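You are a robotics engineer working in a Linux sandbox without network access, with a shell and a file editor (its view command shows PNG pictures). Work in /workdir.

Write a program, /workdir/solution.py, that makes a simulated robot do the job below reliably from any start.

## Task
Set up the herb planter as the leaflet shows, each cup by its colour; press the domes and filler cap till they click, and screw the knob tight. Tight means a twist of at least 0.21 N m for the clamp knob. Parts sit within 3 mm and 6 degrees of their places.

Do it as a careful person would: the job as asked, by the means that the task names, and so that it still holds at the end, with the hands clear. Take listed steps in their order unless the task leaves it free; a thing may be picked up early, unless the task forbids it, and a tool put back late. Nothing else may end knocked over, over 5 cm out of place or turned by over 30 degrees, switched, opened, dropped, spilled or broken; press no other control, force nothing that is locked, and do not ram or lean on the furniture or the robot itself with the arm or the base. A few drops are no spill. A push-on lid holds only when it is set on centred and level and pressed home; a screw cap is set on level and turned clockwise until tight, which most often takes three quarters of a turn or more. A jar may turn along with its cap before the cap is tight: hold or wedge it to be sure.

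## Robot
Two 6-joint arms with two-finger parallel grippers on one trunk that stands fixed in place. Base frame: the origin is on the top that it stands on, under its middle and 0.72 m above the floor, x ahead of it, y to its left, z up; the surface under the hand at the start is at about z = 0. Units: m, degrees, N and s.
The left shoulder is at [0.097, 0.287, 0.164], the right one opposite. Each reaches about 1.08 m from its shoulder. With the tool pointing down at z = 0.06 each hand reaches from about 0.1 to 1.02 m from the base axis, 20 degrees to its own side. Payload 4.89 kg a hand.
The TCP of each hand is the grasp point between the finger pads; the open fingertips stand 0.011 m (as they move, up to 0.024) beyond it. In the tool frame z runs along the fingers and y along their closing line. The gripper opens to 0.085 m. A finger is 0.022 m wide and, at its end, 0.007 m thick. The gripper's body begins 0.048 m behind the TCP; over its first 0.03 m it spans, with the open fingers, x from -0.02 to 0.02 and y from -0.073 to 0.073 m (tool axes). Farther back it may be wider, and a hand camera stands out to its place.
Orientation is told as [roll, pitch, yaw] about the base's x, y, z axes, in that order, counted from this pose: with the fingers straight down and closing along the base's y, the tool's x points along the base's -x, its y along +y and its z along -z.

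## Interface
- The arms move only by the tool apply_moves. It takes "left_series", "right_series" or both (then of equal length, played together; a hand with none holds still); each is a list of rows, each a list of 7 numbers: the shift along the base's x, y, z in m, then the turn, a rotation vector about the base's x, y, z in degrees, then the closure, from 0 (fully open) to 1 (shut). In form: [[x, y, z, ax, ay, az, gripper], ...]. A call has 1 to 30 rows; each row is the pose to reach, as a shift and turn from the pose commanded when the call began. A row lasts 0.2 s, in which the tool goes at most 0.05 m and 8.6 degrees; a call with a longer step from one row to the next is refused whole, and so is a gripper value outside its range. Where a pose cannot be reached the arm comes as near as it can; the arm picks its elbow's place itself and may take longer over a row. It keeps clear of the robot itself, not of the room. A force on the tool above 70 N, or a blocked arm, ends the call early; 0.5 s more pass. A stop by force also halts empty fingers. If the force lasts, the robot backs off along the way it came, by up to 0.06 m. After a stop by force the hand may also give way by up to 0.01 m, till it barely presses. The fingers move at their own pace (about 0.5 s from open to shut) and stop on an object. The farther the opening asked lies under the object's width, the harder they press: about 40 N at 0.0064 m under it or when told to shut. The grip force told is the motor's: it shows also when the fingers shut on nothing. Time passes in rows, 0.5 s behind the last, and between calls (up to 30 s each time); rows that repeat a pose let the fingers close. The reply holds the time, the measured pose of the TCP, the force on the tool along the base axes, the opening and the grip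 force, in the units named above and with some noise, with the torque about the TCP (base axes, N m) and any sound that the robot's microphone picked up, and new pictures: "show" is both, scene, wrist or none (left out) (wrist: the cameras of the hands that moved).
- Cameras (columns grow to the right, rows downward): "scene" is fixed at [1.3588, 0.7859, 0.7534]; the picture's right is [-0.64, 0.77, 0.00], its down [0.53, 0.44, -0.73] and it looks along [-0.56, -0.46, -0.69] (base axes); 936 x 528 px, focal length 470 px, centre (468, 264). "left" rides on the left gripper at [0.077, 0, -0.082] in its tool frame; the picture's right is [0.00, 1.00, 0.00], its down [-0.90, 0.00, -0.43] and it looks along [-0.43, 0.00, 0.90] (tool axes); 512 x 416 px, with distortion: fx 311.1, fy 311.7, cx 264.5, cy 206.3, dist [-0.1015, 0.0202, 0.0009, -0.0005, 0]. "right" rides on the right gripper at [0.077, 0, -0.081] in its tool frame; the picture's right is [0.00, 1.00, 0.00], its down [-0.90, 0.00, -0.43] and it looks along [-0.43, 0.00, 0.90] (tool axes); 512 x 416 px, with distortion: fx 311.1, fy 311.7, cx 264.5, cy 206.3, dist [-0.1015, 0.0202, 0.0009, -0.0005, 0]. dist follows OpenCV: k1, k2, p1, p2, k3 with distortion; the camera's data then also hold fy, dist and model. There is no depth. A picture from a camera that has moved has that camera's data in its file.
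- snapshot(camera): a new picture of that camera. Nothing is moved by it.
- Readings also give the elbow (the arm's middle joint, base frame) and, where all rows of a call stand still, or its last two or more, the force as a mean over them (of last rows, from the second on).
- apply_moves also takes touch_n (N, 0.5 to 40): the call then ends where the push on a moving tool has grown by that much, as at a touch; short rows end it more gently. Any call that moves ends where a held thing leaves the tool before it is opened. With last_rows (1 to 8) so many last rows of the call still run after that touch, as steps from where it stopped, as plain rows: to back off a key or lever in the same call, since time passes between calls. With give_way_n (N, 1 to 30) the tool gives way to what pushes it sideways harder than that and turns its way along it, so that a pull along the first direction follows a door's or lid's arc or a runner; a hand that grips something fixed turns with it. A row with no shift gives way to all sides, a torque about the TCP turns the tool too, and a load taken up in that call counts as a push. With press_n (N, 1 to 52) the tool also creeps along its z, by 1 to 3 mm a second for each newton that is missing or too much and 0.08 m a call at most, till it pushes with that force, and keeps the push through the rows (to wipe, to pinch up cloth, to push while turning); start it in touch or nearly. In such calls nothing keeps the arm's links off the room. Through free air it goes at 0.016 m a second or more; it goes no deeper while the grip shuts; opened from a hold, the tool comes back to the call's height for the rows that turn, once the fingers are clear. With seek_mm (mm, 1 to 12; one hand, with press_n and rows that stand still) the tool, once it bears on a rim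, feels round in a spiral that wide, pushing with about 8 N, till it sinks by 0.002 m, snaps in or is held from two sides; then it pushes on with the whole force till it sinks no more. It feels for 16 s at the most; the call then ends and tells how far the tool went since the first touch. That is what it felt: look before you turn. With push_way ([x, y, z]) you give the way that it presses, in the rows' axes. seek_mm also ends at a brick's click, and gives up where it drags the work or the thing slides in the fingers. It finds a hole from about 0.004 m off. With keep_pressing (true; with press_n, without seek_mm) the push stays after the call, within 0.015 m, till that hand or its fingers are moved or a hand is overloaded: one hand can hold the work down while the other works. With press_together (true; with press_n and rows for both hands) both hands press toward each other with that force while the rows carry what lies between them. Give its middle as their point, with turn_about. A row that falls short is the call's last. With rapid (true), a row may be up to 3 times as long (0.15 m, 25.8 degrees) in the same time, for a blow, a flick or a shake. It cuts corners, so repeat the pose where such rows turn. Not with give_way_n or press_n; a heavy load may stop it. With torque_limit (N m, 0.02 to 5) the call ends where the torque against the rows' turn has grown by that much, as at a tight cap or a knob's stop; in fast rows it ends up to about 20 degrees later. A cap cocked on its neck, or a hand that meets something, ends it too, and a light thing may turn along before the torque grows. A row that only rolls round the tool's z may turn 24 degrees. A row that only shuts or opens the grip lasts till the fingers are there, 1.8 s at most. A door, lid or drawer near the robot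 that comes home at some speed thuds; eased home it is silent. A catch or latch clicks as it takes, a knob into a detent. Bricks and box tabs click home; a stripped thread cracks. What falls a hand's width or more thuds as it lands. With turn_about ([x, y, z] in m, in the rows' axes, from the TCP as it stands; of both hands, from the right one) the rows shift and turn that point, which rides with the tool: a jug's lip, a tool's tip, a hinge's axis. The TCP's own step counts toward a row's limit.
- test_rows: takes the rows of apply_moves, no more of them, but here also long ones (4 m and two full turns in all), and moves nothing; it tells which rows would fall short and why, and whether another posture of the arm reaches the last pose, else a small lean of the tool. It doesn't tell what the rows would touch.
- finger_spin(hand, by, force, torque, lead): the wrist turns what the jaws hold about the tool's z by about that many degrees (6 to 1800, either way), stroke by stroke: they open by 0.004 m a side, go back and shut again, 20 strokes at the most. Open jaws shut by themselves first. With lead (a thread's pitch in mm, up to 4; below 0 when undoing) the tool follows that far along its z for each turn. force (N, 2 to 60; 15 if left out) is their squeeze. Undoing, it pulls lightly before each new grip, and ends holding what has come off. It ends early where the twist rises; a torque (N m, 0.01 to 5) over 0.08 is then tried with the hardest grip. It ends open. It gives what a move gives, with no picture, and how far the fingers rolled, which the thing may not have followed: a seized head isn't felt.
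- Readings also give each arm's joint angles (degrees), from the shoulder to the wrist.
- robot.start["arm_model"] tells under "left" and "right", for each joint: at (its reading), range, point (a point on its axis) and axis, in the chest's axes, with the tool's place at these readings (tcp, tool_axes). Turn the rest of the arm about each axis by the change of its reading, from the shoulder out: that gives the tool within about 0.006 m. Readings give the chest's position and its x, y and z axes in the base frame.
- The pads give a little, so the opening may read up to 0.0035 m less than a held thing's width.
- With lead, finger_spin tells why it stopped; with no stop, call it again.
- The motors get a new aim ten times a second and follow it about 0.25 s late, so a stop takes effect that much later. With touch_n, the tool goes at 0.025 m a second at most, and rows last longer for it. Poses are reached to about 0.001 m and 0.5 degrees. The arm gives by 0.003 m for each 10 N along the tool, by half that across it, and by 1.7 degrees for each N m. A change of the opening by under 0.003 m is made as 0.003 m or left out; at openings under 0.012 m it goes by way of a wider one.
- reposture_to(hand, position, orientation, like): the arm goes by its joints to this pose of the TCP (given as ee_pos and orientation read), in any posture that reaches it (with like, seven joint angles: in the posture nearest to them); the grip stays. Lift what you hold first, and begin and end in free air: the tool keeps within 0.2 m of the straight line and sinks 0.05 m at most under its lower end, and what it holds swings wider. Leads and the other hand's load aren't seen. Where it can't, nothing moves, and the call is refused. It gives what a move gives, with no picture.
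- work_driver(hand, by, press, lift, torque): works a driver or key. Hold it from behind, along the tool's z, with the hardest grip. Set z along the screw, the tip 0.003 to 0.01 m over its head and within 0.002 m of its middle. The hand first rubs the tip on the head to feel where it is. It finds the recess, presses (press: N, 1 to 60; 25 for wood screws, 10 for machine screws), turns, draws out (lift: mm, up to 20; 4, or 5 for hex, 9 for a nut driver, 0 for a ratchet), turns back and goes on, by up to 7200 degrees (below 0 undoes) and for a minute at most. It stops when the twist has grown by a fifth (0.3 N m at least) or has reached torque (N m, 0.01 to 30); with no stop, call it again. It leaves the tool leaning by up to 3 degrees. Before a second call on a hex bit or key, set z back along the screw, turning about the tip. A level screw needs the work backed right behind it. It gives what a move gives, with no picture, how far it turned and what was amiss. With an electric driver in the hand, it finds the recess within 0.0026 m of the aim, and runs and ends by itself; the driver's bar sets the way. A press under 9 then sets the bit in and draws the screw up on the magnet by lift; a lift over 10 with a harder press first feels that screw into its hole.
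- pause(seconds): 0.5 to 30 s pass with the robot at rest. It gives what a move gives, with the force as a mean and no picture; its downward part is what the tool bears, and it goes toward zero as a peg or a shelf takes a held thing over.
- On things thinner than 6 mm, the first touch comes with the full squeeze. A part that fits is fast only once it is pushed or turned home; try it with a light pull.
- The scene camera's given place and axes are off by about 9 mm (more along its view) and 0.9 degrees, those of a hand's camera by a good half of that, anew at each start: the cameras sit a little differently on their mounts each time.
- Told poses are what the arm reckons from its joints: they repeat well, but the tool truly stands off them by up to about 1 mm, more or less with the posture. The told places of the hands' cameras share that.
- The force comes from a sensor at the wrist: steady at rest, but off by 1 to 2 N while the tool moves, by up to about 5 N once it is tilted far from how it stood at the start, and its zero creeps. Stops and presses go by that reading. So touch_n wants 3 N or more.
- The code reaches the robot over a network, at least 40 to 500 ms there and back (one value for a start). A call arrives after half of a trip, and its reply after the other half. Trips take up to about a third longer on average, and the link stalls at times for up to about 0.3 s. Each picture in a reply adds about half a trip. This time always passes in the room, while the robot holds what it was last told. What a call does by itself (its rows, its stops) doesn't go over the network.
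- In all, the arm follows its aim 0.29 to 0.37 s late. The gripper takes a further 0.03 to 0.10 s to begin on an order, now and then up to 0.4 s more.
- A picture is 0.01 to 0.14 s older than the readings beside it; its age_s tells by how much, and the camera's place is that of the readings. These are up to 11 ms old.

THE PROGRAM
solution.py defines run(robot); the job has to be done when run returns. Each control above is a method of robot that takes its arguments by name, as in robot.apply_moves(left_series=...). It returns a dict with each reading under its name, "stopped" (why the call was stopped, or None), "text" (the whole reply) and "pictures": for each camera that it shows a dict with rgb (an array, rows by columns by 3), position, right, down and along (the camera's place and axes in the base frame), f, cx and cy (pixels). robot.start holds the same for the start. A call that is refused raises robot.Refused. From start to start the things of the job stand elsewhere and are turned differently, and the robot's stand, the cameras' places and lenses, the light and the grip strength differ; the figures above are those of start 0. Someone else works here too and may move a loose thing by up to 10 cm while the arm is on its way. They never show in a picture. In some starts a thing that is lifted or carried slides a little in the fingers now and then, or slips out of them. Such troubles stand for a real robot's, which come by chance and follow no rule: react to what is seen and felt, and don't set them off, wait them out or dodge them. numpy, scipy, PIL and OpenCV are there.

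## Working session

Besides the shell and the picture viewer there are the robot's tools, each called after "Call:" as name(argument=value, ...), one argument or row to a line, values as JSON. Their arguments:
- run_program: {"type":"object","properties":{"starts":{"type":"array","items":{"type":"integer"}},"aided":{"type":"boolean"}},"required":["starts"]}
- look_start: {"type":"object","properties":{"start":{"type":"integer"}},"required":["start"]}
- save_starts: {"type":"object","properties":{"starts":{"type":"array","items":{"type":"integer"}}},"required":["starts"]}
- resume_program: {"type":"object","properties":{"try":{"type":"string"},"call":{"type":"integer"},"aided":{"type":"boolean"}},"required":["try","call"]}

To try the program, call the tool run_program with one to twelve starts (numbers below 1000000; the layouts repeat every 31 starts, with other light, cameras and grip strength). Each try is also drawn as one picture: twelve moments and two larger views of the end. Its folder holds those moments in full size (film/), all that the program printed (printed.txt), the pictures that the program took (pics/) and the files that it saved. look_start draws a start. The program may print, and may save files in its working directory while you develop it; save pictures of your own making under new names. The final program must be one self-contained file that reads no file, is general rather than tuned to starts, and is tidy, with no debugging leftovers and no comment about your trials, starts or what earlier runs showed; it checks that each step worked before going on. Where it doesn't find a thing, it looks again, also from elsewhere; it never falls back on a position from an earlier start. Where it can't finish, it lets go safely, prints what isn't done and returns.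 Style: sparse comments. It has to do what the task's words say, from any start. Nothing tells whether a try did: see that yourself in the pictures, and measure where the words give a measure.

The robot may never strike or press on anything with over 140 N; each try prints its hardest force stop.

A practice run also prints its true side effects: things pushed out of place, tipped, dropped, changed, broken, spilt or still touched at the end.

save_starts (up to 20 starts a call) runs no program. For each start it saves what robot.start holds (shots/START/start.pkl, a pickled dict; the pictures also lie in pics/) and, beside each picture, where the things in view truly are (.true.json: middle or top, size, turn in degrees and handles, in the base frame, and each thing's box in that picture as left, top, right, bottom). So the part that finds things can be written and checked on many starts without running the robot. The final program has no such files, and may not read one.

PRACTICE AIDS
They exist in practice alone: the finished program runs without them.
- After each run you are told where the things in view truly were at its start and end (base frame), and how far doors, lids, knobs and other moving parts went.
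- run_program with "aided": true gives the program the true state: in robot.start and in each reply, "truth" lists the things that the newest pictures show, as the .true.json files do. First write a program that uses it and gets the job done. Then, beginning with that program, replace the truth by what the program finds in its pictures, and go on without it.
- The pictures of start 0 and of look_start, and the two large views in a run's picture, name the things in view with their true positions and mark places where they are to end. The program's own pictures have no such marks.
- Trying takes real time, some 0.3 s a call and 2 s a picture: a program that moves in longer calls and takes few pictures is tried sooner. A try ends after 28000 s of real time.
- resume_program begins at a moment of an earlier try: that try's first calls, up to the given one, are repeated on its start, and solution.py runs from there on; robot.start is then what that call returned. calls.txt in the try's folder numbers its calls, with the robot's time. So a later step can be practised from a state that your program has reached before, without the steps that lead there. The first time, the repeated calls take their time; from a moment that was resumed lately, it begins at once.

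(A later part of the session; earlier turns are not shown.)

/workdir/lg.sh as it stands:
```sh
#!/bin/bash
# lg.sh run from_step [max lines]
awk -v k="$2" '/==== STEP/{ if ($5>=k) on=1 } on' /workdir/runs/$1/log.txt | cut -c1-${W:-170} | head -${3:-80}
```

Call:
run_program(
  starts=[198,199,200,201,202,203,204,205,206,207,208,209],
)

```text
start 198: the program ran to its end; ended at 1125 s after 516 calls; force stops 0; side effects: none; picture: runs/019_start198/film.png
truly, at the start (base frame, m): planter tank middle [0.524, 0.337, 0.04], turned -121.0 degrees; water pump middle [0.682, 0.447, 0.037], turned 56.0 degrees; planter deck middle [0.259, 0.14, 0.022], turned -57.0 degrees; purple pod cup middle [0.817, 0.524, 0.036], turned 45.0 degrees; seed pellet middle [0.988, 0.581, 0.031], turned -136.0 degrees; yellow pod cup middle [0.742, 0.313, 0.028], turned -53.0 degrees; seed pellet middle [0.824, 0.423, 0.039], turned 45.0 degrees; orange pod cup middle [0.863, 0.57, 0.036], turned 45.0 degrees; seed pellet middle [0.871, 0.47, 0.039], turned 45.0 degrees; blue pod cup middle [0.77, 0.477, 0.036], turned 45.0 degrees; seed pellet middle [0.944, 0.669, 0.031], turned -38.0 degrees; level stick middle [0.62, 0.545, 0.007], turned 103.0 degrees; lamp post middle [0.477, 0.082, 0.108], turned 44.0 degrees; grow lamp middle [0.39, -0.059, 0.017], turned -126.0 degrees; clear dome middle [0.689, 0.147, 0.018], turned -162.0 degrees; clear dome middle [0.813, 0.237, 0.018], turned 96.0 degrees
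truly, at the end (base frame, m): planter tank middle [0.524, 0.337, 0.04], turned -121.0 degrees; planter deck middle [0.509, 0.346, 0.087], turned -121.0 degrees; purple pod cup middle [0.527, 0.437, 0.065], turned 29.0 degrees; seed pellet middle [0.527, 0.436, 0.072], turned -135.0 degrees; yellow pod cup middle [0.435, 0.287, 0.065], turned -54.0 degrees; seed pellet middle [0.582, 0.404, 0.072], turned 46.0 degrees; orange pod cup middle [0.491, 0.254, 0.065], turned -1.0 degrees; seed pellet middle [0.492, 0.253, 0.072], turned 31.0 degrees; blue pod cup middle [0.581, 0.404, 0.065], turned 29.0 degrees; seed pellet middle [0.436, 0.288, 0.072], turned -69.0 degrees; level stick middle [0.489, 0.397, 0.061], turned 119.0 degrees; lamp post middle [0.583, 0.301, 0.12], turned 59.0 degrees; grow lamp middle [0.541, 0.327, 0.198], turned -122.0 degrees; clear dome middle [0.491, 0.254, 0.104], turned -149.0 degrees; clear dome middle [0.435, 0.287, 0.104], turned 109.0 degrees; clear dome middle [0.527, 0.437, 0.104], turned 149.0 degrees
Done.

start 199: the program ran to its end; ended at 1093 s after 514 calls; force stops 0; side effects: none; picture: runs/019_start199/film.png
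truly, at the start (base frame, m): planter tank middle [0.566, 0.345, 0.04], turned 37.0 degrees; water pump middle [0.598, 0.126, 0.029], turned -36.0 degrees; planter deck middle [0.339, 0.039, 0.023], turned 55.0 degrees; purple pod cup middle [0.888, 0.524, 0.036], turned 45.0 degrees; seed pellet middle [0.689, 0.183, 0.031], turned -68.0 degrees; yellow pod cup middle [0.667, 0.678, 0.028], turned 23.0 degrees; seed pellet middle [0.895, 0.423, 0.039], turned 45.0 degrees; orange pod cup middle [0.929, 0.607, 0.036], turned 41.0 degrees; seed pellet middle [0.941, 0.47, 0.039], turned 45.0 degrees; blue pod cup middle [0.841, 0.477, 0.036], turned 45.0 degrees; seed pellet middle [1.105, 0.472, 0.031], turned 116.0 degrees; level stick middle [0.723, 0.314, 0.007], turned 134.0 degrees; lamp post middle [0.497, 0.076, 0.108], turned 54.0 degrees; grow lamp middle [0.471, -0.038, 0.017], turned 54.0 degrees; clear dome middle [0.997, 0.656, 0.018], turned 30.0 degrees; clear dome middle [0.779, 0.261, 0.018], turned 29.0 degrees
truly, at the end (base frame, m): planter tank middle [0.566, 0.345, 0.04], turned 37.0 degrees; planter deck middle [0.577, 0.332, 0.087], turned 37.0 degrees; purple pod cup middle [0.528, 0.253, 0.065], turned -37.0 degrees; seed pellet middle [0.489, 0.305, 0.072], turned -48.0 degrees; yellow pod cup middle [0.667, 0.36, 0.065], turned -29.0 degrees; seed pellet middle [0.627, 0.41, 0.072], turned 50.0 degrees; orange pod cup middle [0.628, 0.411, 0.065], turned -28.0 degrees; seed pellet middle [0.666, 0.36, 0.072], turned 44.0 degrees; blue pod cup middle [0.488, 0.304, 0.065], turned 7.0 degrees; seed pellet middle [0.527, 0.253, 0.072], turned 120.0 degrees; level stick middle [0.577, 0.276, 0.061], turned -128.0 degrees; lamp post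 middle [0.524, 0.399, 0.12], turned 37.0 degrees; grow lamp middle [0.552, 0.36, 0.198], turned 36.0 degrees; clear dome middle [0.667, 0.36, 0.104], turned 8.0 degrees; clear dome middle [0.488, 0.304, 0.104], turned 18.0 degrees; clear dome middle [0.628, 0.411, 0.104], turned 56.0 degrees
Done.

start 200: the program ran to its end; ended at 1771 s after 953 calls; force stops 0; side effects: none; picture: runs/019_start200/film.png
truly, at the start (base frame, m): planter tank middle [0.492, 0.42, 0.04], turned 45.0 degrees; water pump middle [0.514, 0.233, 0.029], turned 34.0 degrees; planter deck middle [0.242, 0.155, 0.023], turned -167.0 degrees; purple pod cup middle [0.817, 0.595, 0.036], turned 45.0 degrees; seed pellet middle [0.721, 0.366, 0.031], turned 32.0 degrees; yellow pod cup middle [0.673, 0.438, 0.018], turned -54.0 degrees; seed pellet middle [0.824, 0.494, 0.039], turned 45.0 degrees; orange pod cup middle [0.639, 0.778, 0.028], turned 148.0 degrees; seed pellet middle [0.871, 0.541, 0.039], turned 45.0 degrees; blue pod cup middle [0.77, 0.548, 0.036], turned 45.0 degrees; seed pellet middle [0.992, 0.507, 0.039], turned -23.0 degrees; level stick middle [0.679, 0.337, 0.007], turned 140.0 degrees; lamp post middle [0.453, 0.149, 0.108], turned 47.0 degrees; grow lamp middle [0.412, 0.039, 0.017], turned 47.0 degrees; clear dome middle [0.668, 0.713, 0.018], turned 145.0 degrees; clear dome middle [1.004, 0.603, 0.018], turned 9.0 degrees
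truly, at the end (base frame, m): planter tank middle [0.492, 0.42, 0.04], turned 45.0 degrees; planter deck middle [0.504, 0.408, 0.087], turned 45.0 degrees; purple pod cup middle [0.464, 0.324, 0.065], turned -29.0 degrees; seed pellet middle [0.419, 0.367, 0.072], turned 32.0 degrees; yellow pod cup middle [0.589, 0.447, 0.065], turned -8.0 degrees; seed pellet middle [0.543, 0.493, 0.072], turned 54.0 degrees; orange pod cup middle [0.544, 0.493, 0.065], turned 131.0 degrees; seed pellet middle [0.589, 0.446, 0.072], turned 28.0 degrees; blue pod cup middle [0.42, 0.368, 0.065], turned 28.0 degrees; seed pellet middle [0.464, 0.324, 0.072], turned -23.0 degrees; level stick middle [0.511, 0.353, 0.061], turned -134.0 degrees; lamp post middle [0.443, 0.468, 0.12], turned 45.0 degrees; grow lamp middle [0.477, 0.433, 0.198], turned 43.0 degrees; clear dome middle [0.42, 0.368, 0.104], turned 145.0 degrees; clear dome middle [0.464, 0.324, 0.104], turned 64.0 degrees; clear dome middle [0.544, 0.493, 0.104], turned -167.0 degrees
Done.

start 201: the program ran to its end; ended at 1211 s after 523 calls; force stops 0; side effects: none; picture: runs/019_start201/film.png
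truly, at the start (base frame, m): planter tank middle [0.492, 0.33, 0.04], turned 45.0 degrees; water pump middle [0.583, 0.545, 0.029], turned 96.0 degrees; planter deck middle [0.272, 0.088, 0.023], turned -125.0 degrees; purple pod cup middle [0.817, 0.524, 0.036], turned 45.0 degrees; seed pellet middle [0.946, 0.614, 0.031], turned -158.0 degrees; yellow pod cup middle [0.723, 0.43, 0.036], turned 45.0 degrees; seed pellet middle [0.824, 0.423, 0.039], turned 45.0 degrees; orange pod cup middle [0.804, 0.714, 0.028], turned 124.0 degrees; seed pellet middle [0.871, 0.47, 0.039], turned 45.0 degrees; blue pod cup middle [0.77, 0.477, 0.036], turned 45.0 degrees; seed pellet middle [0.644, 0.282, 0.031], turned -158.0 degrees; level stick middle [0.83, 0.625, 0.015], turned 128.0 degrees; lamp post middle [0.423, 0.08, 0.108], turned 53.0 degrees; grow lamp middle [0.394, -0.033, 0.017], turned 53.0 degrees; clear dome middle [0.577, 0.201, 0.018], turned -143.0 degrees; clear dome middle [0.691, 0.174, 0.018], turned 79.0 degrees
truly, at the end (base frame, m): planter tank middle [0.492, 0.33, 0.04], turned 45.0 degrees; planter deck middle [0.505, 0.319, 0.087], turned 45.0 degrees; purple pod cup middle [0.466, 0.234, 0.065], turned -29.0 degrees; seed pellet middle [0.466, 0.234, 0.072], turned 170.0 degrees; yellow pod cup middle [0.59, 0.359, 0.065], turned -15.0 degrees; seed pellet middle [0.544, 0.404, 0.072], turned 46.0 degrees; orange pod cup middle [0.544, 0.404, 0.065], turned 110.0 degrees; seed pellet middle [0.59, 0.359, 0.072], turned 20.0 degrees; blue pod cup middle [0.42, 0.279, 0.065], turned 17.0 degrees; seed pellet middle [0.42, 0.28, 0.072], turned -157.0 degrees; level stick middle [0.513, 0.263, 0.061], turned -61.0 degrees; lamp post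 middle [0.444, 0.379, 0.12], turned 135.0 degrees; grow lamp middle [0.478, 0.344, 0.198], turned 44.0 degrees; clear dome middle [0.42, 0.279, 0.104], turned -112.0 degrees; clear dome middle [0.466, 0.234, 0.104], turned 110.0 degrees; clear dome middle [0.59, 0.359, 0.104], turned -14.0 degrees
Done.

start 202: the program ran to its end; ended at 1670 s after 735 calls; force stops 0; side effects: none; picture: runs/019_start202/film.png
truly, at the start (base frame, m): planter tank middle [0.576, 0.416, 0.04], turned 46.0 degrees; water pump middle [0.749, 0.644, 0.033], turned 114.0 degrees; planter deck middle [0.381, 0.189, 0.023], turned 34.0 degrees; purple pod cup middle [0.888, 0.594, 0.036], turned 45.0 degrees; seed pellet middle [0.853, 0.287, 0.031], turned -44.0 degrees; yellow pod cup middle [0.697, 0.739, 0.028], turned -162.0 degrees; seed pellet middle [0.895, 0.494, 0.039], turned 45.0 degrees; orange pod cup middle [0.778, 0.846, 0.028], turned 13.0 degrees; seed pellet middle [0.941, 0.541, 0.039], turned 45.0 degrees; blue pod cup middle [0.841, 0.548, 0.036], turned 45.0 degrees; seed pellet middle [0.72, 0.53, 0.039], turned 170.0 degrees; level stick middle [0.667, 0.563, 0.007], turned -122.0 degrees; lamp post middle [0.512, 0.15, 0.108], turned 34.0 degrees; grow lamp middle [0.448, 0.052, 0.017], turned 34.0 degrees; clear dome middle [0.786, 0.465, 0.026], turned 78.0 degrees; clear dome middle [0.67, 0.293, 0.018], turned 131.0 degrees
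truly, at the end (base frame, m): planter tank middle [0.576, 0.414, 0.04], turned 47.0 degrees; planter deck middle [0.588, 0.403, 0.087], turned 47.0 degrees; purple pod cup middle [0.55, 0.317, 0.065], turned 33.0 degrees; seed pellet middle [0.625, 0.489, 0.072], turned -13.0 degrees; yellow pod cup middle [0.671, 0.445, 0.065], turned -161.0 degrees; seed pellet middle [0.671, 0.444, 0.072], turned 46.0 degrees; orange pod cup middle [0.625, 0.488, 0.065], turned -1.0 degrees; seed pellet middle [0.548, 0.317, 0.072], turned 34.0 degrees; blue pod cup middle [0.505, 0.361, 0.065], turned -32.0 degrees; seed pellet middle [0.505, 0.36, 0.072], turned 148.0 degrees; level stick middle [0.597, 0.348, 0.061], turned -89.0 degrees; lamp post middle [0.463, 0.442, 0.01], turned -133.0 degrees; grow lamp middle [0.448, 0.053, 0.017], turned 34.0 degrees; clear dome middle [0.625, 0.488, 0.104], turned 92.0 degrees; clear dome middle [0.505, 0.361, 0.104], turned 143.0 degrees; clear dome middle [0.55, 0.317, 0.104], turned -35.0 degrees
Not done: post, lamp, knob

start 203: the program ran to its end; ended at 1292 s after 578 calls; force stops 0; side effects: none; picture: runs/019_start203/film.png
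truly, at the start (base frame, m): planter tank middle [0.545, 0.304, 0.04], turned 45.0 degrees; water pump middle [0.677, 0.211, 0.029], turned -105.0 degrees; planter deck middle [0.259, 0.077, 0.023], turned 164.0 degrees; purple pod cup middle [0.852, 0.488, 0.036], turned 45.0 degrees; seed pellet middle [1.029, 0.561, 0.031], turned 129.0 degrees; yellow pod cup middle [0.685, 0.392, 0.029], turned -80.0 degrees; seed pellet middle [0.859, 0.388, 0.039], turned 45.0 degrees; orange pod cup middle [0.958, 0.572, 0.019], turned -16.0 degrees; seed pellet middle [0.906, 0.435, 0.039], turned 45.0 degrees; blue pod cup middle [0.805, 0.442, 0.036], turned 45.0 degrees; seed pellet middle [0.732, 0.715, 0.031], turned 75.0 degrees; level stick middle [0.734, 0.45, 0.015], turned 148.0 degrees; lamp post middle [0.473, 0.057, 0.108], turned 50.0 degrees; grow lamp middle [0.438, -0.055, 0.017], turned 50.0 degrees; clear dome middle [0.664, 0.117, 0.018], turned 73.0 degrees; clear dome middle [0.938, 0.358, 0.026], turned 42.0 degrees
truly, at the end (base frame, m): planter tank middle [0.545, 0.304, 0.04], turned 45.0 degrees; planter deck middle [0.556, 0.292, 0.087], turned 45.0 degrees; purple pod cup middle [0.518, 0.207, 0.065], turned -31.0 degrees; seed pellet middle [0.517, 0.207, 0.072], turned 91.0 degrees; yellow pod cup middle [0.641, 0.332, 0.065], turned -69.0 degrees; seed pellet middle [0.596, 0.376, 0.072], turned 49.0 degrees; orange pod cup middle [0.597, 0.377, 0.065], turned 95.0 degrees; seed pellet middle [0.641, 0.332, 0.072], turned 44.0 degrees; blue pod cup middle [0.472, 0.253, 0.065], turned 15.0 degrees; seed pellet middle [0.473, 0.252, 0.072], turned 30.0 degrees; level stick middle [0.563, 0.237, 0.061], turned -22.0 degrees; lamp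 post middle [0.497, 0.353, 0.12], turned 135.0 degrees; grow lamp middle [0.532, 0.319, 0.198], turned 45.0 degrees; clear dome middle [0.472, 0.253, 0.104], turned 103.0 degrees; clear dome middle [0.641, 0.332, 0.104], turned 45.0 degrees; clear dome middle [0.597, 0.377, 0.104], turned 68.0 degrees
Done.

start 204: the program ran to its end; ended at 1224 s after 541 calls; force stops 0; side effects: none; picture: runs/019_start204/film.png
truly, at the start (base frame, m): planter tank middle [0.562, 0.352, 0.04], turned 47.0 degrees; water pump middle [1.041, 0.667, 0.029], turned -143.0 degrees; planter deck middle [0.399, 0.101, 0.023], turned -120.0 degrees; purple pod cup middle [0.888, 0.524, 0.036], turned 45.0 degrees; seed pellet middle [0.834, 0.282, 0.031], turned 134.0 degrees; yellow pod cup middle [0.723, 0.471, 0.036], turned -160.0 degrees; seed pellet middle [0.895, 0.423, 0.039], turned 45.0 degrees; orange pod cup middle [0.819, 0.665, 0.018], turned -135.0 degrees; seed pellet middle [0.941, 0.47, 0.039], turned 45.0 degrees; blue pod cup middle [0.841, 0.477, 0.036], turned 45.0 degrees; seed pellet middle [0.886, 0.783, 0.031], turned 147.0 degrees; level stick middle [0.745, 0.273, 0.007], turned -35.0 degrees; lamp post middle [0.552, 0.075, 0.108], turned 45.0 degrees; grow lamp middle [0.508, -0.034, 0.017], turned 45.0 degrees; clear dome middle [0.694, 0.112, 0.018], turned -28.0 degrees; clear dome middle [0.767, 0.356, 0.018], turned -173.0 degrees
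truly, at the end (base frame, m): planter tank middle [0.562, 0.352, 0.04], turned 47.0 degrees; planter deck middle [0.575, 0.341, 0.087], turned 47.0 degrees; purple pod cup middle [0.537, 0.255, 0.065], turned 7.0 degrees; seed pellet middle [0.491, 0.298, 0.072], turned 137.0 degrees; yellow pod cup middle [0.658, 0.383, 0.065], turned -157.0 degrees; seed pellet middle [0.611, 0.427, 0.072], turned 51.0 degrees; orange pod cup middle [0.611, 0.428, 0.065], turned -128.0 degrees; seed pellet middle [0.658, 0.383, 0.072], turned 34.0 degrees; blue pod cup middle [0.491, 0.298, 0.065], turned 24.0 degrees; seed pellet middle [0.537, 0.254, 0.072], turned 99.0 degrees; level stick middle [0.583, 0.286, 0.061], turned -132.0 degrees; lamp post middle [0.512, 0.399, 0.12], turned 47.0 degrees; grow lamp middle [0.547, 0.365, 0.198], turned 46.0 degrees; clear dome middle [0.491, 0.298, 0.104], turned 4.0 degrees; clear dome middle [0.611, 0.428, 0.104], turned 167.0 degrees; clear dome middle [0.537, 0.255, 0.104], turned 177.0 degrees
Done.

start 205: the program ran to its end; ended at 1603 s after 847 calls; force stops 0; side effects: none; picture: runs/019_start205/film.png
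truly, at the start (base frame, m): planter tank middle [0.574, 0.356, 0.04], turned 48.0 degrees; water pump middle [0.927, 0.267, 0.033], turned -83.0 degrees; planter deck middle [0.305, 0.131, 0.023], turned -51.0 degrees; purple pod cup middle [0.888, 0.524, 0.036], turned 45.0 degrees; seed pellet middle [0.66, 0.212, 0.031], turned 121.0 degrees; yellow pod cup middle [0.695, 0.551, 0.018], turned 54.0 degrees; seed pellet middle [0.895, 0.423, 0.039], turned 45.0 degrees; orange pod cup middle [0.719, 0.767, 0.028], turned 70.0 degrees; seed pellet middle [0.941, 0.47, 0.039], turned 45.0 degrees; blue pod cup middle [0.833, 0.451, 0.036], turned -135.0 degrees; seed pellet middle [1.067, 0.398, 0.031], turned 140.0 degrees; level stick middle [0.742, 0.395, 0.007], turned 53.0 degrees; lamp post middle [0.527, 0.07, 0.108], turned 36.0 degrees; grow lamp middle [0.674, 0.08, 0.013], turned 45.0 degrees; clear dome middle [0.707, 0.254, 0.018], turned 8.0 degrees; clear dome middle [1.124, 0.568, 0.018], turned -139.0 degrees
truly, at the end (base frame, m): planter tank middle [0.573, 0.353, 0.04], turned 46.0 degrees; planter deck middle [0.586, 0.341, 0.087], turned 46.0 degrees; purple pod cup middle [0.549, 0.256, 0.065], turned 1.0 degrees; seed pellet middle [0.504, 0.299, 0.072], turned 123.0 degrees; yellow pod cup middle [0.671, 0.382, 0.065], turned 22.0 degrees; seed pellet middle [0.624, 0.427, 0.072], turned 46.0 degrees; orange pod cup middle [0.624, 0.427, 0.065], turned 56.0 degrees; seed pellet middle [0.671, 0.382, 0.072], turned 64.0 degrees; blue pod cup middle [0.503, 0.3, 0.065], turned 167.0 degrees; seed pellet middle [0.548, 0.256, 0.072], turned 128.0 degrees; level stick middle [0.594, 0.286, 0.061], turned 46.0 degrees; lamp post middle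 [0.524, 0.4, 0.12], turned 46.0 degrees; grow lamp middle [0.558, 0.365, 0.198], turned 44.0 degrees; clear dome middle [0.503, 0.3, 0.104], turned 8.0 degrees; clear dome middle [0.549, 0.256, 0.104], turned -125.0 degrees; clear dome middle [0.624, 0.427, 0.104], turned 150.0 degrees
Done.

start 206: the program ran to its end; ended at 1223 s after 580 calls; force stops 0; side effects: none; picture: runs/019_start206/film.png
truly, at the start (base frame, m): planter tank middle [0.587, 0.359, 0.04], turned 42.0 degrees; water pump middle [0.775, 0.59, 0.034], turned -68.0 degrees; planter deck middle [0.335, 0.096, 0.023], turned 56.0 degrees; purple pod cup middle [0.888, 0.524, 0.036], turned 45.0 degrees; seed pellet middle [0.669, 0.241, 0.031], turned -48.0 degrees; yellow pod cup middle [0.808, 0.318, 0.028], turned 45.0 degrees; seed pellet middle [0.895, 0.423, 0.039], turned 45.0 degrees; orange pod cup middle [0.97, 0.566, 0.036], turned 44.0 degrees; seed pellet middle [0.941, 0.47, 0.039], turned 45.0 degrees; blue pod cup middle [0.841, 0.477, 0.036], turned 45.0 degrees; seed pellet middle [1.109, 0.542, 0.031], turned -42.0 degrees; level stick middle [0.809, 0.626, 0.007], turned -27.0 degrees; lamp post middle [0.471, 0.11, 0.108], turned 56.0 degrees; grow lamp middle [0.449, -0.005, 0.017], turned 56.0 degrees; clear dome middle [0.809, 0.2, 0.018], turned 150.0 degrees; clear dome middle [0.671, 0.171, 0.018], turned -135.0 degrees
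truly, at the end (base frame, m): planter tank middle [0.587, 0.359, 0.04], turned 42.0 degrees; planter deck middle [0.599, 0.346, 0.087], turned 42.0 degrees; purple pod cup middle [0.557, 0.263, 0.065], turned 36.0 degrees; seed pellet middle [0.513, 0.31, 0.072], turned -35.0 degrees; yellow pod cup middle [0.686, 0.381, 0.065], turned 102.0 degrees; seed pellet middle [0.643, 0.429, 0.072], turned 48.0 degrees; orange pod cup middle [0.642, 0.429, 0.065], turned 27.0 degrees; seed pellet middle [0.686, 0.381, 0.072], turned 43.0 degrees; blue pod cup middle [0.513, 0.311, 0.065], turned 12.0 degrees; seed pellet middle [0.557, 0.263, 0.072], turned -44.0 degrees; level stick middle [0.604, 0.29, 0.061], turned -108.0 degrees; lamp post middle [0.541, 0.41, 0.12], turned 132.0 degrees; grow lamp middle [0.573, 0.373, 0.198], turned 41.0 degrees; clear dome middle [0.642, 0.429, 0.104], turned 135.0 degrees; clear dome middle [0.513, 0.311, 0.104], turned -139.0 degrees; clear dome middle [0.686, 0.381, 0.104], turned 138.0 degrees
Done.

start 207: the program ran to its end; ended at 2002 s after 1151 calls; force stops 0; side effects: planter dome2 on the floor; picture: runs/019_start207/film.png
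truly, at the start (base frame, m): planter tank middle [0.512, 0.413, 0.04], turned 43.0 degrees; water pump middle [0.727, 0.374, 0.029], turned 143.0 degrees; planter deck middle [0.313, 0.18, 0.023], turned 38.0 degrees; purple pod cup middle [0.817, 0.595, 0.036], turned 45.0 degrees; seed pellet middle [0.983, 0.713, 0.031], turned -1.0 degrees; yellow pod cup middle [0.711, 0.472, 0.036], turned -65.0 degrees; seed pellet middle [0.824, 0.494, 0.039], turned 45.0 degrees; orange pod cup middle [0.824, 0.722, 0.036], turned 44.0 degrees; seed pellet middle [0.871, 0.541, 0.039], turned 45.0 degrees; blue pod cup middle [0.751, 0.541, 0.036], turned 94.0 degrees; seed pellet middle [0.9, 0.503, 0.039], turned -66.0 degrees; level stick middle [0.855, 0.406, 0.015], turned 149.0 degrees; lamp post middle [0.447, 0.151, 0.108], turned 38.0 degrees; grow lamp middle [0.389, 0.049, 0.017], turned 38.0 degrees; clear dome middle [0.787, 0.329, 0.018], turned 2.0 degrees; clear dome middle [0.662, 0.242, 0.018], turned 50.0 degrees
truly, at the end (base frame, m): planter tank middle [0.51, 0.414, 0.04], turned 44.0 degrees; planter deck middle [0.522, 0.401, 0.087], turned 44.0 degrees; purple pod cup middle [0.48, 0.317, 0.065], turned 43.0 degrees; seed pellet middle [0.479, 0.318, 0.072], turned -17.0 degrees; yellow pod cup middle [0.608, 0.438, 0.065], turned -68.0 degrees; seed pellet middle [0.435, 0.363, 0.072], turned 44.0 degrees; orange pod cup middle [0.679, 0.182, 0.021], turned -119.0 degrees; seed pellet middle [0.664, 0.189, 0.019], turned 62.0 degrees; blue pod cup middle [0.436, 0.363, 0.065], turned 92.0 degrees; seed pellet middle [0.607, 0.437, 0.072], turned -68.0 degrees; level stick middle [0.855, 0.406, 0.015], turned 149.0 degrees; lamp post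 middle [0.447, 0.151, 0.108], turned 38.0 degrees; grow lamp middle [0.389, 0.049, 0.017], turned 38.0 degrees; clear dome middle [0.644, 0.2, 0.021], turned -119.0 degrees; clear dome middle [0.436, 0.363, 0.104], turned 44.0 degrees; clear dome middle [0.608, 0.438, 0.104], turned -7.0 degrees
Not done: dome, dome, stick, cap, post, lamp, knob

start 208: the program ran to its end; ended at 1072 s after 510 calls; force stops 0; side effects: none; picture: runs/019_start208/film.png
truly, at the start (base frame, m): planter tank middle [0.541, 0.384, 0.04], turned 54.0 degrees; water pump middle [0.679, 0.184, 0.029], turned 8.0 degrees; planter deck middle [0.333, 0.135, 0.023], turned 35.0 degrees; purple pod cup middle [0.852, 0.559, 0.036], turned 45.0 degrees; seed pellet middle [0.665, 0.312, 0.031], turned 152.0 degrees; yellow pod cup middle [0.619, 0.625, 0.028], turned 76.0 degrees; seed pellet middle [0.859, 0.459, 0.039], turned 45.0 degrees; orange pod cup middle [0.655, 0.722, 0.028], turned 113.0 degrees; seed pellet middle [0.906, 0.505, 0.039], turned 45.0 degrees; blue pod cup middle [0.806, 0.512, 0.036], turned 45.0 degrees; seed pellet middle [0.9, 0.755, 0.031], turned -17.0 degrees; level stick middle [0.718, 0.358, 0.007], turned 117.0 degrees; lamp post middle [0.485, 0.1, 0.108], turned 48.0 degrees; grow lamp middle [0.447, -0.011, 0.017], turned 48.0 degrees; clear dome middle [0.984, 0.433, 0.026], turned 77.0 degrees; clear dome middle [0.764, 0.23, 0.018], turned 86.0 degrees
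truly, at the end (base frame, m): planter tank middle [0.541, 0.384, 0.04], turned 54.0 degrees; planter deck middle [0.556, 0.374, 0.087], turned 54.0 degrees; purple pod cup middle [0.531, 0.284, 0.065], turned 10.0 degrees; seed pellet middle [0.479, 0.321, 0.072], turned 161.0 degrees; yellow pod cup middle [0.634, 0.426, 0.065], turned 70.0 degrees; seed pellet middle [0.583, 0.463, 0.072], turned 55.0 degrees; orange pod cup middle [0.582, 0.463, 0.065], turned 91.0 degrees; seed pellet middle [0.634, 0.426, 0.072], turned 43.0 degrees; blue pod cup middle [0.479, 0.321, 0.065], turned 39.0 degrees; seed pellet middle [0.531, 0.284, 0.072], turned -37.0 degrees; level stick middle [0.571, 0.32, 0.061], turned -126.0 degrees; lamp post middle [0.486, 0.424, 0.12], turned 54.0 degrees; grow lamp middle [0.524, 0.395, 0.198], turned 52.0 degrees; clear dome middle [0.582, 0.463, 0.104], turned 86.0 degrees; clear dome middle [0.479, 0.321, 0.104], turned 140.0 degrees; clear dome middle [0.634, 0.426, 0.104], turned 118.0 degrees
Done.

start 209: the program ran to its end; ended at 1067 s after 520 calls; force stops 0; side effects: none; picture: runs/019_start209/film.png
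truly, at the start (base frame, m): planter tank middle [0.505, 0.415, 0.04], turned 37.0 degrees; water pump middle [0.677, 0.369, 0.029], turned 69.0 degrees; planter deck middle [0.215, 0.248, 0.022], turned 136.0 degrees; purple pod cup middle [0.817, 0.595, 0.036], turned 45.0 degrees; seed pellet middle [0.642, 0.192, 0.031], turned -129.0 degrees; yellow pod cup middle [0.723, 0.501, 0.036], turned 45.0 degrees; seed pellet middle [0.824, 0.494, 0.039], turned 45.0 degrees; orange pod cup middle [0.797, 0.863, 0.028], turned -179.0 degrees; seed pellet middle [0.871, 0.541, 0.039], turned 45.0 degrees; blue pod cup middle [0.77, 0.548, 0.036], turned 45.0 degrees; seed pellet middle [0.686, 0.265, 0.031], turned -71.0 degrees; level stick middle [0.599, 0.595, 0.007], turned 169.0 degrees; lamp post middle [0.436, 0.181, 0.108], turned 44.0 degrees; grow lamp middle [0.321, -0.006, 0.017], turned 55.0 degrees; clear dome middle [0.737, 0.328, 0.018], turned -106.0 degrees; clear dome middle [0.978, 0.69, 0.018], turned 154.0 degrees
truly, at the end (base frame, m): planter tank middle [0.505, 0.415, 0.04], turned 37.0 degrees; planter deck middle [0.516, 0.401, 0.087], turned 37.0 degrees; purple pod cup middle [0.465, 0.323, 0.065], turned 22.0 degrees; seed pellet middle [0.426, 0.374, 0.072], turned -107.0 degrees; yellow pod cup middle [0.606, 0.429, 0.065], turned 37.0 degrees; seed pellet middle [0.606, 0.429, 0.072], turned 44.0 degrees; orange pod cup middle [0.567, 0.48, 0.065], turned -172.0 degrees; seed pellet middle [0.465, 0.323, 0.072], turned 38.0 degrees; blue pod cup middle [0.427, 0.374, 0.065], turned 52.0 degrees; seed pellet middle [0.567, 0.481, 0.072], turned -41.0 degrees; level stick middle [0.515, 0.346, 0.061], turned -108.0 degrees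; lamp post middle [0.464, 0.47, 0.12], turned 37.0 degrees; grow lamp middle [0.493, 0.43, 0.198], turned 35.0 degrees; clear dome middle [0.427, 0.374, 0.104], turned -99.0 degrees; clear dome middle [0.465, 0.323, 0.104], turned 155.0 degrees; clear dome middle [0.567, 0.48, 0.104], turned -6.0 degrees
Done.
```

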